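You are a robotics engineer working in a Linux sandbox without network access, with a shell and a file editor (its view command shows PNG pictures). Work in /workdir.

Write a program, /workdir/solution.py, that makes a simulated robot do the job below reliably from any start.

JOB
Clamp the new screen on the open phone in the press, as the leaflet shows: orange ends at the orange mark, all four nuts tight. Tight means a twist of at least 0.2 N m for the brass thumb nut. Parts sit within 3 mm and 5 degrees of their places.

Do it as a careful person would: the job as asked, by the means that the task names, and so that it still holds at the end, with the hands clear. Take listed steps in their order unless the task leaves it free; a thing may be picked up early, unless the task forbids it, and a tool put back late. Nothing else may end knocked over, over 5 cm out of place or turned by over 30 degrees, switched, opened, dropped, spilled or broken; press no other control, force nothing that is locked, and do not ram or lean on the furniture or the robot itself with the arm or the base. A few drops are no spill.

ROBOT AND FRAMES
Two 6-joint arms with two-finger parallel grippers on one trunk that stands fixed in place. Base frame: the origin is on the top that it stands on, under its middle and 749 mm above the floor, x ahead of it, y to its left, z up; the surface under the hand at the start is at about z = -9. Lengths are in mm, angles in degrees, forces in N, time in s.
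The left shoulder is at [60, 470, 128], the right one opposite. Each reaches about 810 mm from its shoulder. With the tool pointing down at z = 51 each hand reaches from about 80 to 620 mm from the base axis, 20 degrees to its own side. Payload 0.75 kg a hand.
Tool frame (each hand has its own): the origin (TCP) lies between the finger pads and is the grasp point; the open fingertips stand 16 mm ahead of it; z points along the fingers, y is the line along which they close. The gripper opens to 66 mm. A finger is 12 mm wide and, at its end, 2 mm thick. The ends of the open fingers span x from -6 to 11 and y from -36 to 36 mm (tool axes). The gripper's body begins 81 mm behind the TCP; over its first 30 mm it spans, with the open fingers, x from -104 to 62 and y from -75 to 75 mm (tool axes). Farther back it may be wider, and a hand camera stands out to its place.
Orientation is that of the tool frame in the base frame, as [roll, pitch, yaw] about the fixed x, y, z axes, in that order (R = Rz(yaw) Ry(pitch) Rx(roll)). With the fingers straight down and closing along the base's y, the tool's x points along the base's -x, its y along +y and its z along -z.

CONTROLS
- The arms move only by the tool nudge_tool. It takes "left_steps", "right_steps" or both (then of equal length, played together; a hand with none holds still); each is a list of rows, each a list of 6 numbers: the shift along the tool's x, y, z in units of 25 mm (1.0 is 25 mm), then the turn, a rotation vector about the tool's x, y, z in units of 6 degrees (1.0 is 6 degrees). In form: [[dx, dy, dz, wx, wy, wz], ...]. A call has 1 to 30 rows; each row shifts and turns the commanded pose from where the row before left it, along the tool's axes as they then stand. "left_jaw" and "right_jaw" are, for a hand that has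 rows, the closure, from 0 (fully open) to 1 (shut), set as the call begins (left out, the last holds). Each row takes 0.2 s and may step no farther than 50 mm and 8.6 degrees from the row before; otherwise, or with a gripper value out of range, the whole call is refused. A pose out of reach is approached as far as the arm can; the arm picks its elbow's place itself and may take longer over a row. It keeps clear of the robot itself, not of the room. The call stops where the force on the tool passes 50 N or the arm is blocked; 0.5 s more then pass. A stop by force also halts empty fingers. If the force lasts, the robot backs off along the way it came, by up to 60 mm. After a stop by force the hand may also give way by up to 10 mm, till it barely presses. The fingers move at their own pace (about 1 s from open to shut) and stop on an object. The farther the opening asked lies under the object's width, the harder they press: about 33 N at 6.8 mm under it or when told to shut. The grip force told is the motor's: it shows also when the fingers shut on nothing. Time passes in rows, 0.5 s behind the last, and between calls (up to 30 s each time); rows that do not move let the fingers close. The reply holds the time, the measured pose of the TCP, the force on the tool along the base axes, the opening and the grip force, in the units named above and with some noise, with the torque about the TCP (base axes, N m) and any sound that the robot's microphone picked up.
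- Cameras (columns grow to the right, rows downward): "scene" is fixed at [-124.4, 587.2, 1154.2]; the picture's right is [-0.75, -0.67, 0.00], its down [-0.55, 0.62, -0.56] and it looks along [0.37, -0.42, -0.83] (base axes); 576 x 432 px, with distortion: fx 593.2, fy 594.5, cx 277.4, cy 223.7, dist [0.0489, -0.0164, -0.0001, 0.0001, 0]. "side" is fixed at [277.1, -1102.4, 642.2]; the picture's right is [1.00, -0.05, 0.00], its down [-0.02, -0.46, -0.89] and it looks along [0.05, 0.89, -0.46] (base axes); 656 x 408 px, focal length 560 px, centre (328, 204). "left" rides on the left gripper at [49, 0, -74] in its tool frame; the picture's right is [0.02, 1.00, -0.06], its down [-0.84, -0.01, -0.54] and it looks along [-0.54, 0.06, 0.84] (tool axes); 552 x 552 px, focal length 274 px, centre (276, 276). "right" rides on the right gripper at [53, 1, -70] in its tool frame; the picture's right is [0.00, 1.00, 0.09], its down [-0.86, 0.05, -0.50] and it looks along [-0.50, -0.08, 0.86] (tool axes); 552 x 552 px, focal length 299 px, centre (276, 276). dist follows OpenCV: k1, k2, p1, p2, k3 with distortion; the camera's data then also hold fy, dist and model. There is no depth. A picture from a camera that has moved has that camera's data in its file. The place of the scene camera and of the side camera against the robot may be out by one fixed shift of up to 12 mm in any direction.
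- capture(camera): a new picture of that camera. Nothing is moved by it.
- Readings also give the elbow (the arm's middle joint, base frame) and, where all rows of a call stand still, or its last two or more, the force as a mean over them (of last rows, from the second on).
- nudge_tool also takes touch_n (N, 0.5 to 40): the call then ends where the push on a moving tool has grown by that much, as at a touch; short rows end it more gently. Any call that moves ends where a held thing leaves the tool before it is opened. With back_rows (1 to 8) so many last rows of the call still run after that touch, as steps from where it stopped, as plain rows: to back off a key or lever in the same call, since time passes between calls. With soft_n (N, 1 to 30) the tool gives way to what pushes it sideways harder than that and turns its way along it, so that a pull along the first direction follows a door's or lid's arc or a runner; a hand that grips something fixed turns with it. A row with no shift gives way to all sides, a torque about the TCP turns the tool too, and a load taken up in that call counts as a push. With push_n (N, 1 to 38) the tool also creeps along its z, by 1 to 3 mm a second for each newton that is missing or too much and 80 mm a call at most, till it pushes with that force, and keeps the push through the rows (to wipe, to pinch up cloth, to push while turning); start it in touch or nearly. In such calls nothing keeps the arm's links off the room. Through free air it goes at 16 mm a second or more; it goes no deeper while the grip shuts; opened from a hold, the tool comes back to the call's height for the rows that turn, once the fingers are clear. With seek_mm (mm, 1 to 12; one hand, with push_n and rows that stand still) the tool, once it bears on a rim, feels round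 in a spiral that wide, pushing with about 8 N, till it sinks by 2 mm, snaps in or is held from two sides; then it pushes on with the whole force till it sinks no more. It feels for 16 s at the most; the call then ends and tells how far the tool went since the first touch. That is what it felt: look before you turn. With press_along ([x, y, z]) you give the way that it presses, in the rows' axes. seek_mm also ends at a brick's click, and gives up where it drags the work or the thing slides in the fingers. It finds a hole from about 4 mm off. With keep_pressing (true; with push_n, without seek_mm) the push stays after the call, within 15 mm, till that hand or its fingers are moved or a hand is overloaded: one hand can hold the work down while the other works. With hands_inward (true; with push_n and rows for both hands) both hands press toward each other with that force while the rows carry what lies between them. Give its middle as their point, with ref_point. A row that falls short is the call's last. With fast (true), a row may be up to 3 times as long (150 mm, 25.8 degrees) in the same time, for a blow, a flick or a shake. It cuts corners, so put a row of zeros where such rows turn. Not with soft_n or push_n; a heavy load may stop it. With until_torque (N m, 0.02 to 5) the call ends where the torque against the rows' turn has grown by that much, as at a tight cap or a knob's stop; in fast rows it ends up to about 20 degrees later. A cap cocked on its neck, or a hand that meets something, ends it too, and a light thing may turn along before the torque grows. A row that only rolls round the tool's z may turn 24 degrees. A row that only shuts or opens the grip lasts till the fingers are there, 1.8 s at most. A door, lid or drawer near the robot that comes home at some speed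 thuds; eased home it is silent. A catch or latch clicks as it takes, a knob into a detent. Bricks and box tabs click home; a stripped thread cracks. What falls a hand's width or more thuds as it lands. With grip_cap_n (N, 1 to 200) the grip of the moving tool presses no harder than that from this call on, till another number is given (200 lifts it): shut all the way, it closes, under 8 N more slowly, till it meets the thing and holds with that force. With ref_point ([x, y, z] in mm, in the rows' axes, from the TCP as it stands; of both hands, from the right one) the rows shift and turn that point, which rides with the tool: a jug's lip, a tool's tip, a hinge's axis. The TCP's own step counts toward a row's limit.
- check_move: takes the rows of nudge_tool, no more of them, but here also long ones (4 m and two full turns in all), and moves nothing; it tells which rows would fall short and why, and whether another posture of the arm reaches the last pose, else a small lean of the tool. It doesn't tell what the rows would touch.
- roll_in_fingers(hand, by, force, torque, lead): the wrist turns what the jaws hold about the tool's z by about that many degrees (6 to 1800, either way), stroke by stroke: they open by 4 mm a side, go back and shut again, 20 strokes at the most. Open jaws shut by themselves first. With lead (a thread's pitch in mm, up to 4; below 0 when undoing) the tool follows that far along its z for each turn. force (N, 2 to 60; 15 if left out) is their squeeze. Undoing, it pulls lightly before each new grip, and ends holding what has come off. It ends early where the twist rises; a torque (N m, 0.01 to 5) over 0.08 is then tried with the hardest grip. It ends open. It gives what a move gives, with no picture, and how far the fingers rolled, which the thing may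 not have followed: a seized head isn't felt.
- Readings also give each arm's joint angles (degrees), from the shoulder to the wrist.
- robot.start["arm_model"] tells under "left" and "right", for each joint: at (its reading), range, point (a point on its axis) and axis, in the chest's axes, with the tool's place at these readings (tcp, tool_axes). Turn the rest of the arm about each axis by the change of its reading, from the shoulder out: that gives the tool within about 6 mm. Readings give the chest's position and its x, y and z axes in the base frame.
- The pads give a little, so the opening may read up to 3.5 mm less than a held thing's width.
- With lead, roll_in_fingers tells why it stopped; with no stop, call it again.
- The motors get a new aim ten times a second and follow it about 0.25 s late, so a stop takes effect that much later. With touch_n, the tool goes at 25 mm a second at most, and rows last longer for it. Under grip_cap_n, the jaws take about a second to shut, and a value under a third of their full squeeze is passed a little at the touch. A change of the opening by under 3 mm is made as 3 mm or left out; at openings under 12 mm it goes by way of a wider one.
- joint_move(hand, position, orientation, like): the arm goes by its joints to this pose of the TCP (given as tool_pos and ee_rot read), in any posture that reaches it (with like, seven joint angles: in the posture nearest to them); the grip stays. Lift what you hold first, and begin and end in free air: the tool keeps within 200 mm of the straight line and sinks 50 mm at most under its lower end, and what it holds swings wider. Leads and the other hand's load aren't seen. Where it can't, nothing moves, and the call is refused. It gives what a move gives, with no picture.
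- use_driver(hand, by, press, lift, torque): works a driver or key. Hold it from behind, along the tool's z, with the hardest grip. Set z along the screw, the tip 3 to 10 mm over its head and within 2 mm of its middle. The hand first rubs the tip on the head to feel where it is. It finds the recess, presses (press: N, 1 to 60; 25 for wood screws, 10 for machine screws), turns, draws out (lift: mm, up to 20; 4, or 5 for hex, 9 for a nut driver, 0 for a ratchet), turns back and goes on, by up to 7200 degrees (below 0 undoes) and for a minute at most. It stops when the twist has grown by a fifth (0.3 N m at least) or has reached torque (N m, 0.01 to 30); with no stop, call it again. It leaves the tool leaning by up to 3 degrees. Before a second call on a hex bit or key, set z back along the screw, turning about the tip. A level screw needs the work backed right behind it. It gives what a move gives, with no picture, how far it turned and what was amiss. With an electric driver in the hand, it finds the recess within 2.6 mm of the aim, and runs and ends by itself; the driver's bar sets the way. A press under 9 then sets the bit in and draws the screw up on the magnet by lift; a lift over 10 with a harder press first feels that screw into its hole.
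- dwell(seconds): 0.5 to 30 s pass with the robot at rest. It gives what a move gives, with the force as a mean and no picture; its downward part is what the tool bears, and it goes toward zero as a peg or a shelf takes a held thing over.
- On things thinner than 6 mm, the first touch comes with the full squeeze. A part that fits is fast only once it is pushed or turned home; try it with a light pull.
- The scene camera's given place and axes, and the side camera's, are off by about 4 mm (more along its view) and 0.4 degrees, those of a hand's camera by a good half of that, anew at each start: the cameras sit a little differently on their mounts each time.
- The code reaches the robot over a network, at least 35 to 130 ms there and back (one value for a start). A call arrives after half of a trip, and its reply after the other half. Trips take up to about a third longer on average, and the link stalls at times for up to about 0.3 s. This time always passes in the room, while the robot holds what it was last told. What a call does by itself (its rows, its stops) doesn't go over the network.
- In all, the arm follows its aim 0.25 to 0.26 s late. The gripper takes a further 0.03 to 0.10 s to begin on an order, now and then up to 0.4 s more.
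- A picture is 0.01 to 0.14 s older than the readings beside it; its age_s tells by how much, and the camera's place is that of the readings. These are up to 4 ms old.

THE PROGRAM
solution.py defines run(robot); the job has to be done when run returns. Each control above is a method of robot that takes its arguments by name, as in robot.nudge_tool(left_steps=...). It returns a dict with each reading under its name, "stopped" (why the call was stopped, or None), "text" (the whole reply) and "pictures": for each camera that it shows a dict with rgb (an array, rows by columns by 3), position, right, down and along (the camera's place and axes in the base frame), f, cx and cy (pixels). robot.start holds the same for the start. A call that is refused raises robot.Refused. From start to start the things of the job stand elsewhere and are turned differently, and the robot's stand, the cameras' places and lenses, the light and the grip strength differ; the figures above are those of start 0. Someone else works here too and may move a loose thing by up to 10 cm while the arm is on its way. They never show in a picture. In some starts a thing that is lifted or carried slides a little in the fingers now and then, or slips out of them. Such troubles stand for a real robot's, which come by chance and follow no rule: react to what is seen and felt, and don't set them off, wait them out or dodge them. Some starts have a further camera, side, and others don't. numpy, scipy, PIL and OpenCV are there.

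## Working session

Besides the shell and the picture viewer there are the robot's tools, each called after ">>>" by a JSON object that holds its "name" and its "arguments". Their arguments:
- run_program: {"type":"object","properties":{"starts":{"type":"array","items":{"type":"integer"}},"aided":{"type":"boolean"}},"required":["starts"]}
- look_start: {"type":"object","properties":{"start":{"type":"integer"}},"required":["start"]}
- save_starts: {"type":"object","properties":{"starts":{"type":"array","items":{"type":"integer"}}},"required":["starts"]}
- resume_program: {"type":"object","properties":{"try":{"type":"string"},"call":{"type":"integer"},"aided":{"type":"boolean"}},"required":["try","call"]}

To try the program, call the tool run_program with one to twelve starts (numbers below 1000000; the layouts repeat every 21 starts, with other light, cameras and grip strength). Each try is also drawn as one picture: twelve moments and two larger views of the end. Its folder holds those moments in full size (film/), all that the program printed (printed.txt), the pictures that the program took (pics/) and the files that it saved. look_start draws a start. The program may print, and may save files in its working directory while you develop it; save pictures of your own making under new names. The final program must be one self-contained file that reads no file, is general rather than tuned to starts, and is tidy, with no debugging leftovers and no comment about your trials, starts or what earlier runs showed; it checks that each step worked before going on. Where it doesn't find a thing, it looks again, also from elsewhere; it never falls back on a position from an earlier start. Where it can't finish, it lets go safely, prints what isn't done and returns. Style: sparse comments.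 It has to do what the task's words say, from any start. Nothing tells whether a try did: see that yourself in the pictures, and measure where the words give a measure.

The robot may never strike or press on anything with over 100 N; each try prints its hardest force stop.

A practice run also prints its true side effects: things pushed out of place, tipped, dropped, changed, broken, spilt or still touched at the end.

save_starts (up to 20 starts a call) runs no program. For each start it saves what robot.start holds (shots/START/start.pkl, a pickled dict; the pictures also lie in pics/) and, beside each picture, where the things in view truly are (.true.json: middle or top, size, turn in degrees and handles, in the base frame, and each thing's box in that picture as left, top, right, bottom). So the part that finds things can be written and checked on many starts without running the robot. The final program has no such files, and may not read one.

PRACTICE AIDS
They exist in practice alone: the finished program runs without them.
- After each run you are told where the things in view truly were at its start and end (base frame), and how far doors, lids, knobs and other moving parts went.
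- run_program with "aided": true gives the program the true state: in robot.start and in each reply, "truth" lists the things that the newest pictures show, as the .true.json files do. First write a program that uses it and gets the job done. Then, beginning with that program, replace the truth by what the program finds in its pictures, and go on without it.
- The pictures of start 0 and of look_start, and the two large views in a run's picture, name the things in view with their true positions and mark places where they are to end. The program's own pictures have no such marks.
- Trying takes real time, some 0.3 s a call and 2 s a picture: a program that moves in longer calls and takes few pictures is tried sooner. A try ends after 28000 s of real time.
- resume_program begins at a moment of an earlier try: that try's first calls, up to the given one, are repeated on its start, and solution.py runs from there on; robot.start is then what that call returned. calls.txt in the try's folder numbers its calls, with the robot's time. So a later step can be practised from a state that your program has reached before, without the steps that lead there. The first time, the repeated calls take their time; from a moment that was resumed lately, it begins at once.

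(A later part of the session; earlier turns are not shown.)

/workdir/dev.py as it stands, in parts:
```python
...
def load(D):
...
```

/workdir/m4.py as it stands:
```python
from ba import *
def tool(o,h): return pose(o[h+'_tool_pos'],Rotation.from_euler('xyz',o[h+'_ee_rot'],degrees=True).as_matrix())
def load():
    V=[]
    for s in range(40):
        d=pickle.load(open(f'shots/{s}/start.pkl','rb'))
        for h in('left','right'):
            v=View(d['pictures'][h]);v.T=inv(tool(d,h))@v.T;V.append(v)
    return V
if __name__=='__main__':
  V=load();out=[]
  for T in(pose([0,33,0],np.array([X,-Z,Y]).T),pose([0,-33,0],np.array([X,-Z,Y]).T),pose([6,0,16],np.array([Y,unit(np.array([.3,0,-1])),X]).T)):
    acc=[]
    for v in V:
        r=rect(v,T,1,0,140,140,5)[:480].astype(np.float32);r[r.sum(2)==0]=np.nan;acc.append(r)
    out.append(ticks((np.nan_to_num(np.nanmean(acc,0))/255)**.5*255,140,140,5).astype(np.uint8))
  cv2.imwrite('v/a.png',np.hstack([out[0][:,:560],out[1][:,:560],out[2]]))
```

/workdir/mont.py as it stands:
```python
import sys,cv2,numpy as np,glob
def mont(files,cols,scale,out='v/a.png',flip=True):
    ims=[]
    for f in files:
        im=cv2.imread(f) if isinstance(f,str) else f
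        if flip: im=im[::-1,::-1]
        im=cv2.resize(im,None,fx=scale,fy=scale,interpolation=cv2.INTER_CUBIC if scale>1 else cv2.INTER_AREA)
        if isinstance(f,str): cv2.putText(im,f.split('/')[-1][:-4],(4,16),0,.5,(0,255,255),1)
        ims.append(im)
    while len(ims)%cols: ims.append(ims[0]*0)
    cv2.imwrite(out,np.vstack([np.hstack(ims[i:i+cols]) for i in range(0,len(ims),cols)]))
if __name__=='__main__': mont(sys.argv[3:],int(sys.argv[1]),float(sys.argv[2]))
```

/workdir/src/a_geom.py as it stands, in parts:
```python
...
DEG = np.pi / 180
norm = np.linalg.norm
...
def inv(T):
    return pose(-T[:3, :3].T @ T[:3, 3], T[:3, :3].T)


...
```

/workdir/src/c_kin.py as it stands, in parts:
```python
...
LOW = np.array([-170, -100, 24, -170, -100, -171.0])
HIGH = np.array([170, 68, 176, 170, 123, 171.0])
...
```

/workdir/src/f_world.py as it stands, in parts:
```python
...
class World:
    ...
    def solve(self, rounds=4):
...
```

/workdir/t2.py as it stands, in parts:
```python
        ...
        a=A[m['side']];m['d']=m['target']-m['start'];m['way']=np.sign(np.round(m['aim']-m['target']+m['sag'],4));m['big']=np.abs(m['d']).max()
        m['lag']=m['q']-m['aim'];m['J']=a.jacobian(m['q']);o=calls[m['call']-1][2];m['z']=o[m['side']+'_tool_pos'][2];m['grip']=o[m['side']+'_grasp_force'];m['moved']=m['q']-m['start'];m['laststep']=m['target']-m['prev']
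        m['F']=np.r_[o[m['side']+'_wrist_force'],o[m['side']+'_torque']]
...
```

```bash
cd /workdir && cat > t3.py <<'E'
from dev import *
R=pickle.load(open('t2.pkl','rb'))
def run(drift=.1,dd=.004,rn=.15,pn=.5,jn=.03,show=False,rd=.1):
    E=[];F=[]
    for k,ms in R.items():
        if 'start5' in k[0] or 'start4' in k[0]: ms=ms[:150]
        x=np.r_[np.zeros(6),[0,1.05,.7,.7,.7,0],[.27,.15,.2,.07,.1,.25],[0,.55,.25,0,.1,0]]
        P=np.diag(np.r_[[.3]*3,[.1]*3,[0,.15,.15,.2,.2,0],[.06,.08,.08,.03,.04,.06],[0,.1,.08,0,.05,0]])**2
        last=None
        for m in ms:
            if m['aim0'] is None: x[:6]=0
            n=1 if last is None else min(m['call']-last,20);last=m['call']
            q=np.sqrt(drift**2*n+(dd*m['big'])**2);P[:6,:6]+=np.diag(np.repeat([q,q*rd],3))**2
            Ji=np.linalg.inv(m['J']);H=np.c_[Ji,np.diag(m['loads']),-np.diag(m['way']),-np.diag(m['way']*abs(m['loads']))]
            S=(m['way']!=0)&(abs(m['moved'])>.07)&(m['aim']>LOW+.5)&(m['aim']<HIGH-.5)
            e=m['lag']-H@x
            if S[[0,1,2,4]].all(): E.append(np.r_[m['J']@(e*S),m['big']])
            if S.any():
                N=(Ji@np.diag(np.repeat([pn,rn],3)**2)@Ji.T+np.eye(6)*jn**2)[np.ix_(S,S)];H=H[S];e=e[S]
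                C=H@P@H.T+N;C=C*max(1,e@np.linalg.solve(C,e)/15);K=P@H.T@np.linalg.inv(C);x=x+K@e;P=P-K@H@P
        if len(ms)>80:F.append(x)
    E=np.array(E);print(dict(drift=drift,dd=dd,jn=jn,rd=rd),len(E),*[1.48*np.median(abs(E[(E[:,6]>=a)&(E[:,6]<b)]),0)[:3] for a,b in((0,2),(2,20),(20,999))],np.percentile(norm(E[:,:2],axis=1),[50,90,98]),np.percentile(abs(E[:,2]),[50,90,98]))
    if show: print(np.array(F)[:,6:]);print(np.mean(F,0)[6:],np.std(F,0)[6:],1.48*np.median(abs(E),0))
run(show=True)
for d in(.05,.2):run(drift=d)
for d in(0,.01):run(dd=d)
for d in(.02,.06):run(jn=d)
for d in(.03,.3):run(rd=d)
E
OMP_NUM_THREADS=1 python3 t3.py
```

```text
{'drift': 0.1, 'dd': 0.004, 'jn': 0.03, 'rd': 0.1} 945 [0.53 0.64 0.85] [0.88 0.78 0.88] [1.09 0.87 0.95] [1.07 2.49 5.06] [0.62 2.03 5.25]
[[ 0.    1.2   0.65  0.65  0.64  0.    0.32  0.1   0.23  0.06  0.08  0.28  0.    0.58  0.36  0.    0.12  0.  ]
 [ 0.    1.16  0.6   0.75  0.52  0.    0.23  0.19  0.24  0.06  0.06  0.3   0.    0.53  0.25  0.    0.11  0.  ]
 [ 0.    1.12  0.62  0.68  0.65  0.    0.31  0.21  0.26  0.08  0.06  0.27  0.    0.5   0.14  0.    0.09  0.  ]
 [ 0.    1.01  0.65  0.74  0.66  0.    0.23  0.09  0.33  0.05  0.07  0.22  0.    0.63  0.18  0.    0.1   0.  ]
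 [ 0.    0.98  0.73 -0.02  0.49  0.    0.34  0.14  0.22  0.08  0.07  0.28  0.    0.56  0.24  0.    0.11  0.  ]
 [ 0.    1.23  0.62  0.76  0.6   0.    0.24  0.04  0.22  0.07  0.06  0.25  0.    0.69  0.21  0.    0.1   0.  ]
 [ 0.    1.19  0.57  0.67  0.68  0.    0.3   0.14  0.24  0.09  0.04  0.25  0.    0.59  0.2   0.    0.11  0.  ]
 [ 0.    1.06  0.63  0.5   0.46  0.    0.26  0.26  0.24  0.06  0.12  0.24  0.    0.46  0.2   0.    0.12  0.  ]
 [ 0.    1.11  0.62  0.62  0.3   0.    0.26  0.2   0.19  0.09  0.1   0.2   0.    0.49  0.26  0.    0.11  0.  ]
 [ 0.    1.21  0.52  0.67  0.62  0.    0.31  0.15  0.25  0.05  0.09  0.21  0.    0.58  0.16  0.    0.07  0.  ]
 [ 0.    1.14  0.64  0.84  0.54  0.    0.19  0.15  0.28  0.06  0.05  0.29  0.    0.54  0.2   0.    0.07  0.  ]
 [ 0.    1.19  0.51  0.64  0.66  0.    0.26  0.01  0.21  0.09  0.08  0.3   0.    0.68  0.19  0.    0.1   0.  ]
 [ 0.    1.15  0.62  0.84  0.45  0.    0.28  0.15  0.28  0.08  0.09  0.3   0.    0.54  0.27  0.    0.1   0.  ]]
[0.   1.13 0.61 0.64 0.56 0.   0.27 0.14 0.25 0.07 0.07 0.26 0.   0.56 0.22 0.   0.1  0.  ] [0.   0.08 0.05 0.21 0.11 0.   0.04 0.06 0.03 0.02 0.02 0.03 0.   0.07 0.05 0.   0.02 0.  ] [ 0.96  0.83  0.91  0.15  0.13  0.19 55.2 ]
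{'drift': 0.05, 'dd': 0.004, 'jn': 0.03, 'rd': 0.1} 945 [0.52 0.63 0.83] [0.86 0.79 0.84] [1.07 0.87 0.94] [1.05 2.57 5.01] [0.62 2.02 5.39]
{'drift': 0.2, 'dd': 0.004, 'jn': 0.03, 'rd': 0.1} 945 [0.59 0.61 0.79] [0.87 0.8  0.86] [1.12 0.93 1.01] [1.1  2.54 4.97] [0.66 2.05 5.46]
{'drift': 0.1, 'dd': 0, 'jn': 0.03, 'rd': 0.1} 945 [0.55 0.62 0.75] [0.86 0.82 0.89] [1.08 0.84 0.95] [1.04 2.51 5.03] [0.62 1.98 5.29]
{'drift': 0.1, 'dd': 0.01, 'jn': 0.03, 'rd': 0.1} 945 [0.58 0.65 0.89] [0.9  0.8  0.87] [1.19 0.91 1.05] [1.12 2.59 5.03] [0.66 2.12 5.27]
{'drift': 0.1, 'dd': 0.004, 'jn': 0.02, 'rd': 0.1} 945 [0.57 0.65 0.83] [0.89 0.78 0.86] [1.08 0.87 0.96] [1.06 2.5  5.06] [0.62 2.06 5.24]
{'drift': 0.1, 'dd': 0.004, 'jn': 0.06, 'rd': 0.1} 945 [0.52 0.6  0.8 ] [0.87 0.79 0.89] [1.08 0.86 0.96] [1.06 2.45 5.03] [0.63 2.   5.23]
{'drift': 0.1, 'dd': 0.004, 'jn': 0.03, 'rd': 0.03} 945 [0.6  0.63 0.84] [0.88 0.77 0.88] [1.1  0.86 0.96] [1.06 2.54 5.12] [0.62 2.06 5.33]
{'drift': 0.1, 'dd': 0.004, 'jn': 0.03, 'rd': 0.3} 945 [0.53 0.61 0.84] [0.88 0.76 0.88] [1.09 0.88 0.96] [1.08 2.43 4.73] [0.63 2.03 5.18]
```

```bash
cd /workdir && sed -i "s/m\['F'\]=/m['p']=np.array(o[m['side']+'_tool_pos']);m['F']=/" t2.py && OMP_NUM_THREADS=1 python3 t2.py >/dev/null && cat > t3.py <<'E'
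from dev import *
R=pickle.load(open('t2.pkl','rb'))
def run(drift=.05,dd=.0,rn=.15,pn=.5,jn=.04,show=False,rd=.03,vel=.0,rigid=1):
    E=[];F=[];Z_=[]
    for k,ms in R.items():
        if 'start5' in k[0] or 'start4' in k[0]: ms=ms[:150]
        x=np.r_[np.zeros(6),[0,1.13,.61,.65,.56,0],[.27,.14,.25,.07,.07,.26],[0,.56,.22,0,.1,0],np.zeros(6)]
        P=np.diag(np.r_[[.3]*3,[.1]*3,[0,.1,.1,.2,.15,0],[.05,.06,.05,.03,.03,.05],[0,.07,.05,0,.05,0],[vel]*6])**2
        last=None
        for m in ms:
            if m['aim0'] is None: x[:6]=0;P[:6,:]=0;P[:,:6]=0;P[:6,:6]=np.diag([.3]*3+[.1]*3)**2
            if last is not None and rigid:
                A=np.eye(30);A[:3,3:6]=np.cross(np.eye(3),m['p']-last['p']).T*DEG;x=A@x;P=A@P@A.T
            n=1 if last is None else min(m['call']-last['call'],80);last=m
            q=np.sqrt(drift**2*n+(dd*m['big'])**2);P[:6,:6]+=np.diag(np.repeat([q,rd*n**.5],3))**2
            Ji=np.linalg.inv(m['J']);H=np.c_[Ji,np.diag(m['loads']),-np.diag(m['way']),-np.diag(m['way']*abs(m['loads'])),np.diag(np.tanh(m['laststep']))]
            S=(m['way']!=0)&(abs(m['moved'])>.07)&(m['aim']>LOW+.5)&(m['aim']<HIGH-.5)
            e=m['lag']-H@x
            if S[[0,1,2,4]].all(): E.append(np.r_[m['J']@(e*S),m['big']]);Z_.append((k,m,e*S))
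            if S.any():
                N=(Ji@np.diag(np.repeat([pn,rn],3)**2)@Ji.T+np.eye(6)*jn**2)[np.ix_(S,S)];H=H[S];e=e[S]
                C=H@P@H.T+N;C=C*max(1,e@np.linalg.solve(C,e)/15);K=P@H.T@np.linalg.inv(C);x=x+K@e;P=P-K@H@P
        if len(ms)>80:F.append(x)
    E=np.array(E);print(dict(drift=drift,dd=dd,jn=jn,rd=rd,vel=vel),len(E),*[1.48*np.median(abs(E[(E[:,6]>=a)&(E[:,6]<b)]),0)[:3] for a,b in((0,2),(2,20),(20,999))],np.percentile(norm(E[:,:2],axis=1),[50,90,98]),np.percentile(abs(E[:,2]),[50,90,98]))
    if show:
        print(np.mean(F,0),np.std(F,0),1.48*np.median(abs(E),0))
        for i in np.argsort(-norm(E[:,:3],axis=1))[:60:3]: k,m,e=Z_[i];print(k[0][9:],k[1],m['call'],E[i],m['laststep'],m['q'][2].round())
run()
run(vel=.1,show=True)
for d in(.02,.1,.2):run(drift=d)
for d in(.004,):run(dd=d)
for d in(.01,.06,.1):run(rd=d)
E
OMP_NUM_THREADS=1 python3 t3.py
```

```text
{'drift': 0.05, 'dd': 0.0, 'jn': 0.04, 'rd': 0.03, 'vel': 0.0} 945 [0.62 0.72 0.8 ] [0.73 0.76 0.9 ] [0.97 0.78 0.93] [0.98 2.26 3.82] [0.61 1.92 5.41]
{'drift': 0.05, 'dd': 0.0, 'jn': 0.04, 'rd': 0.03, 'vel': 0.1} 945 [0.63 0.69 0.76] [0.76 0.75 0.89] [0.96 0.77 0.96] [0.99 2.31 3.79] [0.61 1.94 5.41]
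[-0.06 -0.26 -0.46  0.01  0.02  0.11  0.    1.12  0.62  0.6   0.48  0.    0.27  0.14  0.25  0.06  0.06  0.25  0.    0.54  0.2   0.    0.1   0.    0.02 -0.07 -0.05 -0.05
 -0.05 -0.04] [2.35 1.24 1.81 0.15 0.23 0.51 0.   0.06 0.03 0.2  0.08 0.   0.04 0.03 0.03 0.01 0.02 0.03 0.   0.04 0.03 0.   0.02 0.   0.07 0.04 0.05 0.07 0.03 0.05] [ 0.87  0.76  0.91  0.15  0.14  0.18 55.2 ]
start13 right 343 [11.17  1.02 13.97  1.33 -0.93 -0.03  1.  ] [ 0.29 -0.32  1.   -0.16 -0.33  0.59] 42.0
start13 right 317 [-1.74 -0.32 14.53  1.33 -0.21 -0.09 74.78] [-0.   -1.11  5.16  0.21 -3.48  2.09] 31.0
start1 right 199 [-0.02  1.3  14.09  0.81 -0.44  0.66 62.27] [ 0.   -0.07  2.97  0.03 -2.9  -0.22] 41.0
start14 right 47 [  0.59  -0.59 -12.33  -0.71   0.41  -0.03  43.95] [-0.    0.12  0.21  0.   -0.33 -0.  ] 80.0
start4 left 104 [-1.35  2.11  7.68  0.52  0.2  -0.06  4.36] [ 0.01  1.38 -2.22 -0.12  2.11 -0.03] 53.0
start8 right 184 [ 0.34  1.57  7.42  0.5  -0.24  0.21 10.53] [-0.07 -0.04 -1.78  0.01  1.82  0.04] 29.0
start13 left 686 [-7.12 -0.75 -0.39  0.21  0.2   0.85 49.77] [-0.97  4.2  -5.85  0.    1.65 -0.97] 95.0
start8 right 169 [ 0.82 -0.51  6.5   0.43 -0.15 -0.07 87.71] [ 0.   -1.18  4.94 -0.   -3.75 -0.26] 29.0
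start4 right 1108 [ -2.85   1.91  -4.84  -0.01   0.7    0.2  130.64] [ 0.  0.  0. -0. -0.  0.] 51.0
start12 right 45 [-0.51 -3.34  4.54  0.48 -0.13  0.21 74.68] [ 0.55 -0.02  0.02 -0.   -0.01  0.55] 83.0
start12 right 47 [ 1.82  3.67 -3.17 -0.44 -0.21  0.14 46.34] [ 1.13  0.24 -0.29 -0.8   0.04  1.66] 120.0
start1 left 141 [-3.13 -1.03 -3.72  0.25  0.26 -0.19 12.16] [-0.22  0.26 -2.2   0.01  1.93  0.18] 48.0
start4 right 1070 [-3.99  2.5  -0.14  0.2   0.7  -0.05  4.66] [-0.09  0.41  1.15 -0.03 -1.52 -0.1 ] 64.0
start13 left 803 [-0.92  2.81 -3.34  0.49  0.04 -0.04 44.44] [ 0.    0.18  0.4  -0.   -0.58  0.  ] 86.0
start1 left 128 [ 1.42  3.53 -1.84  0.34  0.13  0.25 92.75] [ 0.    0.09  1.89 -0.05 -1.93 -0.45] 50.0
start1 right 286 [-2.65  3.22  0.08 -0.07 -0.19 -0.15 70.53] [ 0.  0. -0. -0. -0.  0.] 69.0
start13 right 234 [ 3.49 -0.96 -1.46 -0.25  0.18 -0.45 69.95] [-0.04  0.82  1.21  0.18 -0.97  0.38] 25.0
start5 right 616 [-3.43  0.44 -1.64 -0.1   0.1   0.36 15.22] [ 0.  0.  0. -0.  0.  0.] 76.0
start13 left 902 [ 2.59 -2.48 -0.49 -0.04  0.06 -0.1  70.21] [-0.  0.  0.  0.  0.  0.] 111.0
start5 left 123 [-2.51  1.19 -2.18  0.27  0.03 -0.46 27.63] [ 0.    0.42  1.42 -0.   -1.84  0.  ] 72.0
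{'drift': 0.02, 'dd': 0.0, 'jn': 0.04, 'rd': 0.03, 'vel': 0.0} 945 [0.7  0.76 0.88] [0.72 0.82 0.91] [0.95 0.79 0.94] [0.97 2.46 4.2 ] [0.62 2.02 5.92]
{'drift': 0.1, 'dd': 0.0, 'jn': 0.04, 'rd': 0.03, 'vel': 0.0} 945 [0.5  0.67 0.75] [0.82 0.75 0.89] [0.93 0.77 0.93] [0.98 2.24 3.69] [0.62 1.92 5.3 ]
{'drift': 0.2, 'dd': 0.0, 'jn': 0.04, 'rd': 0.03, 'vel': 0.0} 945 [0.53 0.65 0.75] [0.85 0.75 0.86] [0.94 0.85 1.  ] [1.01 2.37 3.83] [0.63 1.99 7.06]
{'drift': 0.05, 'dd': 0.004, 'jn': 0.04, 'rd': 0.03, 'vel': 0.0} 945 [0.49 0.6  0.8 ] [0.82 0.73 0.85] [0.96 0.77 0.93] [0.98 2.19 3.79] [0.61 1.97 5.53]
{'drift': 0.05, 'dd': 0.0, 'jn': 0.04, 'rd': 0.01, 'vel': 0.0} 945 [0.57 0.66 0.86] [0.73 0.77 0.86] [0.96 0.77 0.91] [0.96 2.37 4.15] [0.6  1.91 5.98]
{'drift': 0.05, 'dd': 0.0, 'jn': 0.04, 'rd': 0.06, 'vel': 0.0} 945 [0.62 0.72 0.81] [0.79 0.81 0.88] [0.98 0.77 0.94] [1.   2.27 3.89] [0.61 1.98 5.37]
{'drift': 0.05, 'dd': 0.0, 'jn': 0.04, 'rd': 0.1, 'vel': 0.0} 945 [0.62 0.66 0.79] [0.89 0.83 0.86] [1.   0.81 1.01] [1.01 2.33 3.83] [0.64 1.98 5.48]
```

```bash
cd /workdir && grep -l joint_move *.py; wc -l x*.py m*.py; cat x2.py | head -50; cat m5.py | head -30; for r in 005 007 008 009; do ls -d runs/${r}_*; done; grep -c joint_move runs/00[1-9]_*/calls.txt
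```

```text
solution.py
xlib.py
   19 x1.py
   19 x2.py
   68 x3.py
   26 x4.py
   61 xlib.py
   21 m1.py
   19 m2.py
   48 m3.py
   17 m4.py
   16 m5.py
   59 m6.py
   22 m7.py
   12 mont.py
    7 mv.py
  414 total
def run(robot):
    A=Arm(robot,'right')
    A.sag=lambda q:0*q
    T=tool_down([520,-470,130],0);A.jump(A.joints(T))
    def series(d,n,pre):
        d=np.array(d,float);u=d/[25,25,25,6,6,6]
        A.call('nudge_tool',right_steps=[(u*pre/5).tolist()]*5+[[0]*6]*2)
        o=[]
        for i in range(n):
            A.call('nudge_tool',right_steps=[u.tolist()]);o.append(np.r_[A.reply['right_tool_pos'],A.q])
        o=np.diff(o,axis=0);dbg(d)
        for k,nm in enumerate('x y z q1 q2 q3 q4 q5 q6'.split()):
            v=np.round(o[:,k]*(10 if k<3 else 100)).astype(int)
            if np.abs(v).max()>(1 if k<3 else 4): dbg('  ',nm,v)
    series([.2,0,0,0,0,0],24,100)
    series([0,.2,0,0,0,0],24,100)
    series([0,0,.2,0,0,0],24,200)
    series([0,0,0,0,0,.1],24,30)
    series([0,0,0,0,.1,0],24,40)
from m4 import *
V=load()
def fing(xa,xb,zt,xc,xd,t,ye,yc):
    g=yd=33;xe=xd
    F=Shape(2)
    for a in(-1,1):
        m=np.array([1,a,1])
        A,B,C,D,B2,E=np.array([[xa,g,zt],[xb,g,zt],[xc,yc,-40],[xd,yd,-30],[xb,g+t,zt],[xe,ye,-30]])*m
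        n=unit(np.array([50,0,-73])-B)
        F.line(A,B,n,n,3);F.line(A,C,n,n);F.line(B,D,n,n,.3);F.line(B2,E,n,n);F.line(B,B2,n,n,2)
    return F
P=dict(xa=-3,xb=7,zt=16,xc=-10,xd=18,t=2,ye=46,yc=33)
Ts=[np.eye(4) for v in V]
F=bundle(fing,P,V,Ts,1,(10,8,6,4,3,2,2,1.5,1.5,1,1,1,1,1),[1.5,1.5,1.5,.2,.2,.2],4,np.eye(4))
D=np.array([untwist(T) for T in Ts]);print(D.mean(0),D.std(0),np.abs(D).max(0))

runs/005_start12
runs/007_start3
runs/008_start3
runs/009_start3
runs/003_start0/calls.txt:0
runs/004_start0/calls.txt:13
runs/005_start12/calls.txt:59
runs/006_start3/calls.txt:25
runs/007_start3/calls.txt:1
runs/008_start3/calls.txt:161
runs/009_start3/calls.txt:1
```

```bash
cd /workdir && grep -n "^def run" -A22 runs/008_start3/solution.py | head -40; head -30 runs/008_start3/out.txt | cut -c1-200; head -20 runs/008_start3/calls.txt | cut -c1-200;  head -30 runs/009_start3/out.txt | cut -c1-200
```

```text
598:def run(robot):
599-    A=Arm(robot,'right')
600-    T=tool_down([330,-130,100],40);A.jump(A.joints(T))
601-    pos=lambda:np.array(A.reply['right_tool_pos'])
602-    A.sag=lambda q:0*q
603-    def series(j,d,n,pre=None):
604-        if pre: A.jump(A.aim+np.eye(6)[j]*pre)
605-        o=[];p0=pos();J=A.jacobian(A.q)[:3,j];t=SPY.t
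606-        for i in range(n):
607-            A.jump(A.aim+np.eye(6)[j]*d);o.append((pos()-p0)@J/(J@J))
608-        dbg(j,d,np.round(np.diff(np.r_[0,o])*100).astype(int),'lag',(A.q-A.aim)[j].round(2),round((SPY.t-t)/n,2))
609-    for j in(0,1,2,4):
610-        series(j,.03,16,1.5)
611-        series(j,.15,8)
612-        series(j,-.15,8,-2.5)
613-        series(j,-.5,4)
614-        series(j,0,2)
615-
616-# ======== development hooks
617-import pickle, time, traceback
618-np.set_printoptions(precision=2, suppress=True, linewidth=200)
619-OUT=open('out.txt','w');CALLS=[]
620-def dbg(*a): print(f'[{len(CALLS)}]',*a,file=OUT,flush=True)
--
636:def run(robot):
637-    global SPY
638-    SPY=Spy(robot);t=time.process_time()
639-    try: _run(SPY)
640-    except Exception: dbg(traceback.format_exc());print('CRASH')
641-    dbg('cpu',round(time.process_time()-t),'t',SPY.t)
642-    pickle.dump((robot.start,CALLS),open('calls.pkl','wb'))
[18] 0 0.03 [2 0 0 0 5 0 0 5 0 0 6 7 0 7 2 8] lag -0.35 0.74
[26] 0 0.15 [ 6 22  7 15 27  8 10 22] lag -0.36 0.74
[35] 0 -0.15 [ -1 -12 -13 -18 -20 -12 -20 -14] lag 0.2 0.74
[39] 0 -0.5 [-46 -54 -48 -48] lag 0.29 0.75
[41] 0 0 [1 0] lag 0.3 0.75
[58] 1 0.03 [ 4  2  1  0  1  0  0  0  7  0 23  1  0  0  0  8] lag 0.43 0.74
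[66] 1 0.15 [ 3 32  8  8 20 18 13 11] lag 0.35 0.74
[75] 1 -0.15 [ -1  -3 -60   0  -3 -12  -6 -52] lag 1.68 0.74
[79] 1 -0.5 [-23 -76 -46 -41] lag 1.8 0.75
[81] 1 0 [0 0] lag 1.8 0.75
[98] 2 0.03 [ 3  0 13  1  0  0  3  0  0  0  0  0  0  0 14  0] lag 0.08 0.74
[106] 2 0.15 [17 16  7 34  2 17  9 38] lag 0.38 0.74
[115] 2 -0.15 [-14  -1 -35  -2 -38  -2  -2 -39] lag 0.72 0.74
[119] 2 -0.5 [-40 -27 -52 -50] lag 1.1 0.75
[121] 2 0 [-1  0] lag 1.09 0.75
[138] 4 0.03 [ 2  0  0  0  0  0  0  0 21  0  0  0  0  0  0  0] lag -0.22 0.74
[146] 4 0.15 [ 0 11 19 -4 68  0  1  0] lag -0.41 0.74
[155] 4 -0.15 [ -8 -32 -24 -23 -19 -35   0   2] lag 0.45 0.74
[159] 4 -0.5 [-87 -35 -26 -74] lag 0.18 0.75
[161] 4 0 [0 0] lag 0.18 0.7
[161] cpu 0 t 120.5
1 1.8 s joint_move
2 2.6 s joint_move
3 3.3 s joint_move
4 4.0 s joint_move
5 4.8 s joint_move
6 5.5 s joint_move
7 6.3 s joint_move
8 7.0 s joint_move
9 7.7 s joint_move
10 8.5 s joint_move
11 9.2 s joint_move
12 10.0 s joint_move
13 10.7 s joint_move
14 11.4 s joint_move
15 12.2 s joint_move
16 12.9 s joint_move
17 13.7 s joint_move
18 14.4 s joint_move
19 15.1 s joint_move
20 15.9 s joint_move
[26] [0.2 0.  0.  0.  0.  0. ]
[26]    x [  0  -6   0  -5   0  -3   0   0 -10   2  -5  -3  -6   0   0   0   0  -8  -3   0   0  -2   0]
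[26]    y [ 0 -2  0  0  0  0  0  0  1  0  0 -1  0  0  0  0  0  1  1  0  0  0  0]
[26]    z [  0   3   0   4   0   3   0   0   2  -1  -1   5 -10   0   0   0   0   5  -1   0   0   4   0]
[26]    q2 [  0 -12   0 -12   0  -7   0   0 -19   3  -9  -9   2   0   0   0   0 -17  -2   0   0 -14   0]
[26]    q3 [ 0 12  0 10  0  5  0  0 25 -3 15  4 17  0  0  0  0 17  5  0  0 13  0]
[26]    q5 [  0   1   0   1   0   2   0   0  -5  -2  -7   4  -6   0   0   0   0   1   1   0   0 -10   0]
[51] [0.  0.2 0.  0.  0.  0. ]
[51]    x [ 0  0  0  0  0  2 -2  0  0  1 -3  0  0  0 -1  1 -1  0 -6  0  0  0  0]
[51]    y [ 0  0  0  0  0 11  4  0  0  0  5  4  0  0  1  0 11  0  1  3  0  0  0]
[51]    z [ 1  0  0  0  0  0  0  0  0  0  2  0  0  0 -1  0 -2  0  2  0  0  0  0]
[51]    q1 [ 0  0  0  0  0 14  6  0  0  0  6  7  0  0  2  0 14  0  2  3  0  0  0]
[51]    q5 [ 1  0  0  0  0 -2  9  0  0 -5  8  0  0  0  0 -5 -1  0 17  0  0  0  0]
[51]    q6 [ 0  0  0  0  0 17  8  0  0  0  3  9  0  0  1  0 12  0 11  1  0  0  0]
[76] [0.  0.  0.2 0.  0.  0. ]
[76]    x [  1   0 -13  -1   0   0  -1   0   6   0   0   0   0   0   5  -3   0   0  -3 -10   1   0   0]
[76]    y [ 0 -1  0  0  0 -1  2  0 -2  0  0  0  0  0  0  0  0  0  2 -2  0  0  1]
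[76]    z [ -4  -3 -18  -1   0   0 -17   0   0   0   0  -1   0   0   0  -3   0  -1  -5 -11   0   0   0]
[76]    q2 [ 6  1  3 -1  0  0 24  0  0  0  0  1  0  0  0  0  0  1 -1 -3  1  0  0]
[76]    q3 [-2  4 32  4  0  0 -2  0 -1  0  0  0  0  0  0  6  0  0 12 27 -1  0  0]
[76]    q5 [ -2  -7 -12  -3   0   0   0   0 -16   0   0  -1   0   0 -14  -2   0  -1  -9 -12  -1   0   0]
[76]    q6 [ 0  0  0  0  0  0  1  0 -1  0  0  0  0  0  0  0  0  0  1 -5  0  0  0]
[101] [0.  0.  0.  0.  0.  0.1]
[101]    x [ 0  0 -9  0  0  0  5  0  0  0  4  0  1  0  0 -8 12  1  0 -1 -5  0 -8]
[101]    y [ 0  0  2  0  0  0  0  0  0  0 -2  1 -1  1  0  0  3  0  0  1  0  0 -1]
[101]    z [ 0  0  0 -5  0  0 -5  1 -1  0  0  0  0  0  0  0 -4 -1  0 -2  0  0 -1]
[101]    q2 [ 0  0 -2  7  0  0  5  1  1  0 -2  0  1  0  0 -1  4  2  0 -2 -3  0  0]
[101]    q3 [ 0  0  3 -1  0  0  3 -3  0  0  2  0 -1  0  0  2  2 -1  0  8  5  0  2]
[101]    q4 [ 0  0  4  0  0  0 -8  0  0  0 -5  2  0  0  0  1  8  0  0  0  1  0  1]
[101]    q5 [  0   0  21  -1   0   0 -20   5  -1   0 -15   0  -1   0   0  20 -39  -1   0  -8   8   0  20]
```

```bash
cd /workdir && grep -h REFUSED runs/01[5-7]_*/out.txt | head -5 | cut -c1-200; grep -h CONFIRM runs/01[67]_*/out.txt | sed 's/^\[[0-9]*\] CONFIRM //; s/base.*//' | sort | cut -c1-130
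```

```text
bar 0.78 [-0.5  -0.16  0.29 -0.18 -0.02  0.13] TRUE [ 0.4 -0.6  2.1] yaw 180 tilt 0 
bar 0.82 [ 0.79 -0.87  1.02  0.11  0.01 -0.12] TRUE [ 0.7 -1.3  1.5] yaw 0 tilt 0 
bar 0.82 [-0.44  0.07  0.88 -0.1   0.    0.13] TRUE [ 0.5 -1.   1.6] yaw -180 tilt 0 
bar 0.82 [-0.99  0.33  0.37  0.19  0.01  0.26] TRUE [-1.   0.3  1.5] yaw -179 tilt 0 
bar 0.84 [ 0.49 -0.21  0.74  0.09 -0.01 -0.04] TRUE [ 1.  -1.4  1.6] yaw 0 tilt 0 
bar 0.84 [ 0.51 -0.48  0.64  0.18  0.02 -0.13] TRUE [-0.2  0.1  1.8] yaw -180 tilt 0 
bar 0.85 [-0.9   0.24  0.63 -0.    0.01 -0.15] TRUE [-0.7 -0.3  2.1] yaw 180 tilt 0 
bar 0.86 [ 0.03  0.79  0.31 -0.17  0.   -0.11] TRUE [0.9 0.6 2.1] yaw -180 tilt 0 
bar 0.86 [ 0.15  0.79  0.17  0.04  0.   -0.08] TRUE [-0.1  0.6  2.1] yaw 0 tilt 0 
bar 0.86 [ 0.44  0.16  1.   -0.3  -0.04 -0.06] TRUE [0.6 0.8 1.8] yaw -180 tilt 0 
bed 0.59 [ 1.09 -0.46  1.    0.    0.2  -0.31] TRUE [ 1.2 -0.8  2.5] yaw -180 tilt 1 
bed 0.62 [-0.59  0.86  0.97 -0.01 -0.17 -0.11] TRUE [ 0.1 -1.   2.1] yaw 179 tilt 0 
bed 0.66 [ 0.84 -0.88  3.4  -0.08  0.3  -0.34] TRUE [ 0.9 -0.5  2.9] yaw 0 tilt 0 
bed 0.67 [-0.35  0.34  0.99 -0.   -0.17  0.21] TRUE [0.1 1.  2.5] yaw -179 tilt 0 
bed 0.68 [ 0.64 -0.01  1.08 -0.14 -0.02 -0.47] TRUE [0.  1.  1.4] yaw 179 tilt 0 
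bed 0.68 [-0.33 -0.28  1.12  0.01 -0.23 -0.06] TRUE [0.  0.  1.2] yaw 180 tilt 0 
bed 0.69 [-0.35  0.43  0.4   0.03 -0.12  0.89] TRUE [-1.   0.3  2.3] yaw 0 tilt 0 
bed 0.7 [ 0.2  -0.06  0.06  0.01 -0.02 -0.37] TRUE [1.  1.  1.9] yaw 0 tilt 0 
bed 0.72 [ 0.82 -0.24  0.52 -0.03  0.14  0.82] TRUE [ 0.9 -1.1  2.3] yaw -180 tilt 0 
bed 0.72 [-0.57 -1.17  1.18 -0.01  0.11  0.45] TRUE [1.2 0.7 1.7] yaw -179 tilt 1 
bed 0.74 [ 0.16  0.25  0.99  0.1  -0.5   0.43] TRUE [-0.9  0.5  2.9] yaw 0 tilt 0 
bed 0.78 [-0.88 -0.92  0.09  0.02 -0.01 -0.24] TRUE [-1.  -0.1  2.1] yaw 0 tilt 0 
bed 0.79 [-0.91  0.4   0.67 -0.06  0.01 -0.26] TRUE [-0.9  0.4  2. ] yaw -179 tilt 0 
bed 0.8 [ 0.66  0.64 -0.02  0.03  0.    0.41] TRUE [-0.1  1.   2. ] yaw -180 tilt 0 
bed 0.81 [ 0.06 -0.25  0.24 -0.01  0.01 -0.06] TRUE [0.  0.  1.7] yaw -180 tilt 0 
nest 0.7 [-0.28  0.54  0.53  0.19 -0.01  0.09] TRUE [-1.6 -0.2  2.3] yaw 0 tilt 0 
nest 0.71 [-0.56  0.3   0.31 -0.21  0.08  0.25] TRUE [-1.6 -1.1  1.9] yaw 0 tilt 0 
nest 0.72 [ 0.71 -0.    0.58  0.15  0.06  0.33] TRUE [-0.8  1.5  2. ] yaw 0 tilt 0 
nest 0.72 [-0.21  0.17  0.61  0.11  0.14  0.23] TRUE [-0.8  0.5  2. ] yaw 0 tilt 0 
nest 0.72 [-0.33  0.48  0.41  0.18  0.01 -0.04] TRUE [-1.   0.5  2.1] yaw 0 tilt 0 
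nest 0.74 [-0.22 -1.    0.59 -0.05  0.14  0.  ] TRUE [-1.2  0.   2.3] yaw 0 tilt 0 
nest 0.75 [ 0.05 -0.09  0.81 -0.27  0.2   0.27] TRUE [-1.2  0.1  2. ] yaw 1 tilt 0 
nest 0.75 [-0.34 -0.78  0.37  0.07  0.06  0.02] TRUE [-1.3 -0.4  2.5] yaw 0 tilt 0 
nest 0.76 [ 0.13  0.51  0.9   0.12  0.11 -0.04] TRUE [-0.1  0.8  1.2] yaw 0 tilt 0 
nest 0.77 [ 0.62 -1.29  0.62  0.09  0.1   0.22] TRUE [0.3 0.3 1.7] yaw 0 tilt 0 
nest 0.77 [0.57 0.14 0.68 0.15 0.03 0.23] TRUE [-0.2 -0.   2.3] yaw 0 tilt 0 
nest 0.78 [ 0.51  0.12  0.64 -0.15  0.08 -0.  ] TRUE [ 0.1 -0.7  1.7] yaw 0 tilt 0 
nest 0.78 [ 0.51  0.54  0.43 -0.07  0.11  0.07] TRUE [ 0.8 -1.1  1.7] yaw 0 tilt 0 
nest 0.78 [-0.09 -0.43  0.59  0.08  0.08  0.01] TRUE [-0.9 -1.   1.4] yaw 0 tilt 0 
nest 0.78 [-0.21  0.02  0.4   0.08  0.08 -0.05] TRUE [-1.  -0.3  2.5] yaw 0 tilt 0 
nest 0.78 [-0.24  0.14  0.92 -0.06  0.05 -0.31] TRUE [-0.5  0.9  1.9] yaw 0 tilt 0 
nest 0.79 [ 0.38 -0.54  1.02  0.09  0.24  0.03] TRUE [-1.2 -0.   1.2] yaw 1 tilt 0 
nest 0.79 [-0.29  0.27  0.81  0.19  0.1   0.2 ] TRUE [-0.1  1.5  2.5] yaw 1 tilt 0 
nest 0.8 [-0.47  0.57  0.58  0.16 -0.08 -0.13] TRUE [-0.7 -0.3  2.1] yaw 0 tilt 0 
nest 0.81 [ 0.45 -0.81  0.55  0.15 -0.06 -0.1 ] TRUE [ 0.1 -1.1  2.5] yaw 0 tilt 0 
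nest 0.81 [-0.12  0.16  1.05 -0.19  0.35 -0.16] TRUE [-1.1 -1.   2.9] yaw -1 tilt 0 
nest 0.82 [-0.31 -0.55  0.25  0.08  0.01  0.  ] TRUE [-0.9 -0.5  2.1] yaw 0 tilt 0 
nest 0.82 [-0.54  0.43  1.3   0.56  0.    0.3 ] TRUE [-0.2  0.7  2.9] yaw 0 tilt 0 
nest 0.83 [-0.17 -0.21  0.46  0.09  0.1   0.09] TRUE [-0.9  0.4  1.7] yaw 0 tilt 0 
nest 0.83 [-0.19 -0.44  0.44  0.1   0.03  0.12] TRUE [-0.7 -0.3  2.1] yaw 0 tilt 0 
nest 0.84 [-0.18 -0.04  0.68  0.43  0.09  0.04] TRUE [-0.8  1.   2. ] yaw 1 tilt 0 
nest 0.84 [-0.43 -0.16  0.66 -0.11  0.07 -0.07] TRUE [-0.6 -0.5  2.3] yaw 0 tilt 0 
pad 0.39 [ 1.96  0.96  0.35  0.01 -0.    0.61] TRUE [13.5 -9.7  1.3] yaw 1 tilt 6 
pad 0.39 [ 3.89  1.66 -0.3  -0.   -0.06  0.35] TRUE [21.   4.8  2. ] yaw 171 tilt 6 
pad 0.85 [-0.4   1.51  0.93  0.05  0.09 -0.03] TRUE [-1.5  1.7  2.5] yaw -180 tilt 0 
pad 0.87 [ 1.13 -0.66  0.68 -0.02 -0.13 -0.26] TRUE [-1.   0.2  1.3] yaw 0 tilt 0 
pad 0.87 [-0.35  0.26  0.79  0.01 -0.11 -0.09] TRUE [0.  0.  2.4] yaw 0 tilt 0 
pad 0.89 [ 0.52  0.15  0.71  0.   -0.06  0.12] TRUE [ 1.  -0.3  2.7] yaw 180 tilt 0 
pad 0.9 [-0.41 -0.31  0.93 -0.01  0.06 -0.06] TRUE [0.  0.  1.7] yaw 0 tilt 0 
pad 0.91 [ 0.64 -0.35  0.98  0.01  0.07 -0.08] TRUE [0. 0. 2.] yaw -180 tilt 0 
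phone 0.69 [-0.26 -0.16  0.74  0.07 -0.07  0.1 ] TRUE [-1.  -0.1  1.3] yaw 0 tilt 0 
phone 0.76 [-0.69  0.21  1.18 -0.04  0.04 -0.08] TRUE [-0.9  0.5  2.8] yaw 0 tilt 0 
phone 0.81 [ 0.22  0.3   1.09 -0.    0.04 -0.11] TRUE [1.  0.2 2.2] yaw 0 tilt 0 
phone 0.81 [ 0.28  0.12  1.17  0.06  0.1  -0.05] TRUE [ 0.9 -1.1  1.6] yaw 0 tilt 0 
phone 0.81 [-0.17  0.54  0.31  0.02 -0.04  0.09] TRUE [-0.1  1.   2.6] yaw 0 tilt 0 
phone 0.82 [-0.84  0.01  1.36  0.25  0.52 -0.01] TRUE [-0.9  0.4  2. ] yaw 0 tilt 0 
phone 0.82 [-0.94  1.35  0.63  0.05 -0.06 -0.05] TRUE [-1.9  0.6  2.8] yaw 0 tilt 0 
phone 0.83 [-0.99  0.19  0.99  0.03 -0.02 -0.01] TRUE [0.  0.  1.4] yaw 0 tilt 0 
phone 0.84 [-0.75  0.69  0.81  0.11 -0.04 -0.06] TRUE [-1.   0.2  1.2] yaw 0 tilt 0 
phone 0.84 [-1.45  0.59  1.59  0.05  0.1   0.18] TRUE [0.  1.  1.8] yaw 0 tilt 0 
phone 0.87 [ 0.92 -0.65  0.78  0.01  0.17 -0.13] TRUE [ 1.  -0.2  1.3] yaw 0 tilt 0 
plate 0.63 [ 0.6   0.79 -0.51  0.   -0.11 -0.44] TRUE [0.  0.  2.2] yaw -1 tilt 0 
plate 0.71 [-0.67  0.26  0.36 -0.05  0.47 -0.07] TRUE [-1.   0.2  2.5] yaw 179 tilt 0 
plate 0.75 [ 0.84 -1.12  0.12  0.01 -0.54  0.11] TRUE [-0.7  1.2  1.8] yaw 0 tilt 0 
plate 0.77 [ 0.82 -0.13 -0.34 -0.09 -0.85 -0.36] TRUE [-1.8  0.8  1.5] yaw 0 tilt 0 
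plate 0.79 [ 2.2  -0.82  0.41 -0.07  0.21  0.24] TRUE [ 2.3 -1.6  2. ] yaw 0 tilt 0 
screen 0.67 [ 0.51 -1.02  0.67  0.2   0.45 -0.07] TRUE [-0.4 -0.9  2. ] yaw 0 tilt 0 
screen 0.67 [ 1.28  0.59  0.44 -0.02  0.24 -0.14] TRUE [1.2 0.7 2.3] yaw -1 tilt 0 
screen 0.68 [ 0.67  0.47  0.8   0.02  0.25 -0.25] TRUE [0.2 1.  1.7] yaw 0 tilt 0 
screen 0.69 [ 0.03  0.34  0.68 -0.    0.13 -0.22] TRUE [0.  0.  1.8] yaw 0 tilt 0 
screen 0.69 [-0.86  0.09  0.33 -0.03  0.24  0.07] TRUE [-1.3 -0.6  2.4] yaw 0 tilt 0 
screen 0.69 [-1.16  0.12  1.16  0.07  0.17 -0.01] TRUE [-1.1  0.9  1.8] yaw 0 tilt 0 
screen 0.71 [-0.68  0.7   1.02  0.01  0.08 -0.06] TRUE [-0.8  1.1  1.5] yaw 0 tilt 0 
screen 0.74 [ 0.89  0.23  0.21  0.03 -0.2  -0.19] TRUE [1.  0.2 1.9] yaw 0 tilt 0 
screen 0.74 [-0.3  -0.37  0.9  -0.05  0.2  -0.04] TRUE [-1.  -0.1  2.1] yaw 0 tilt 0 
```

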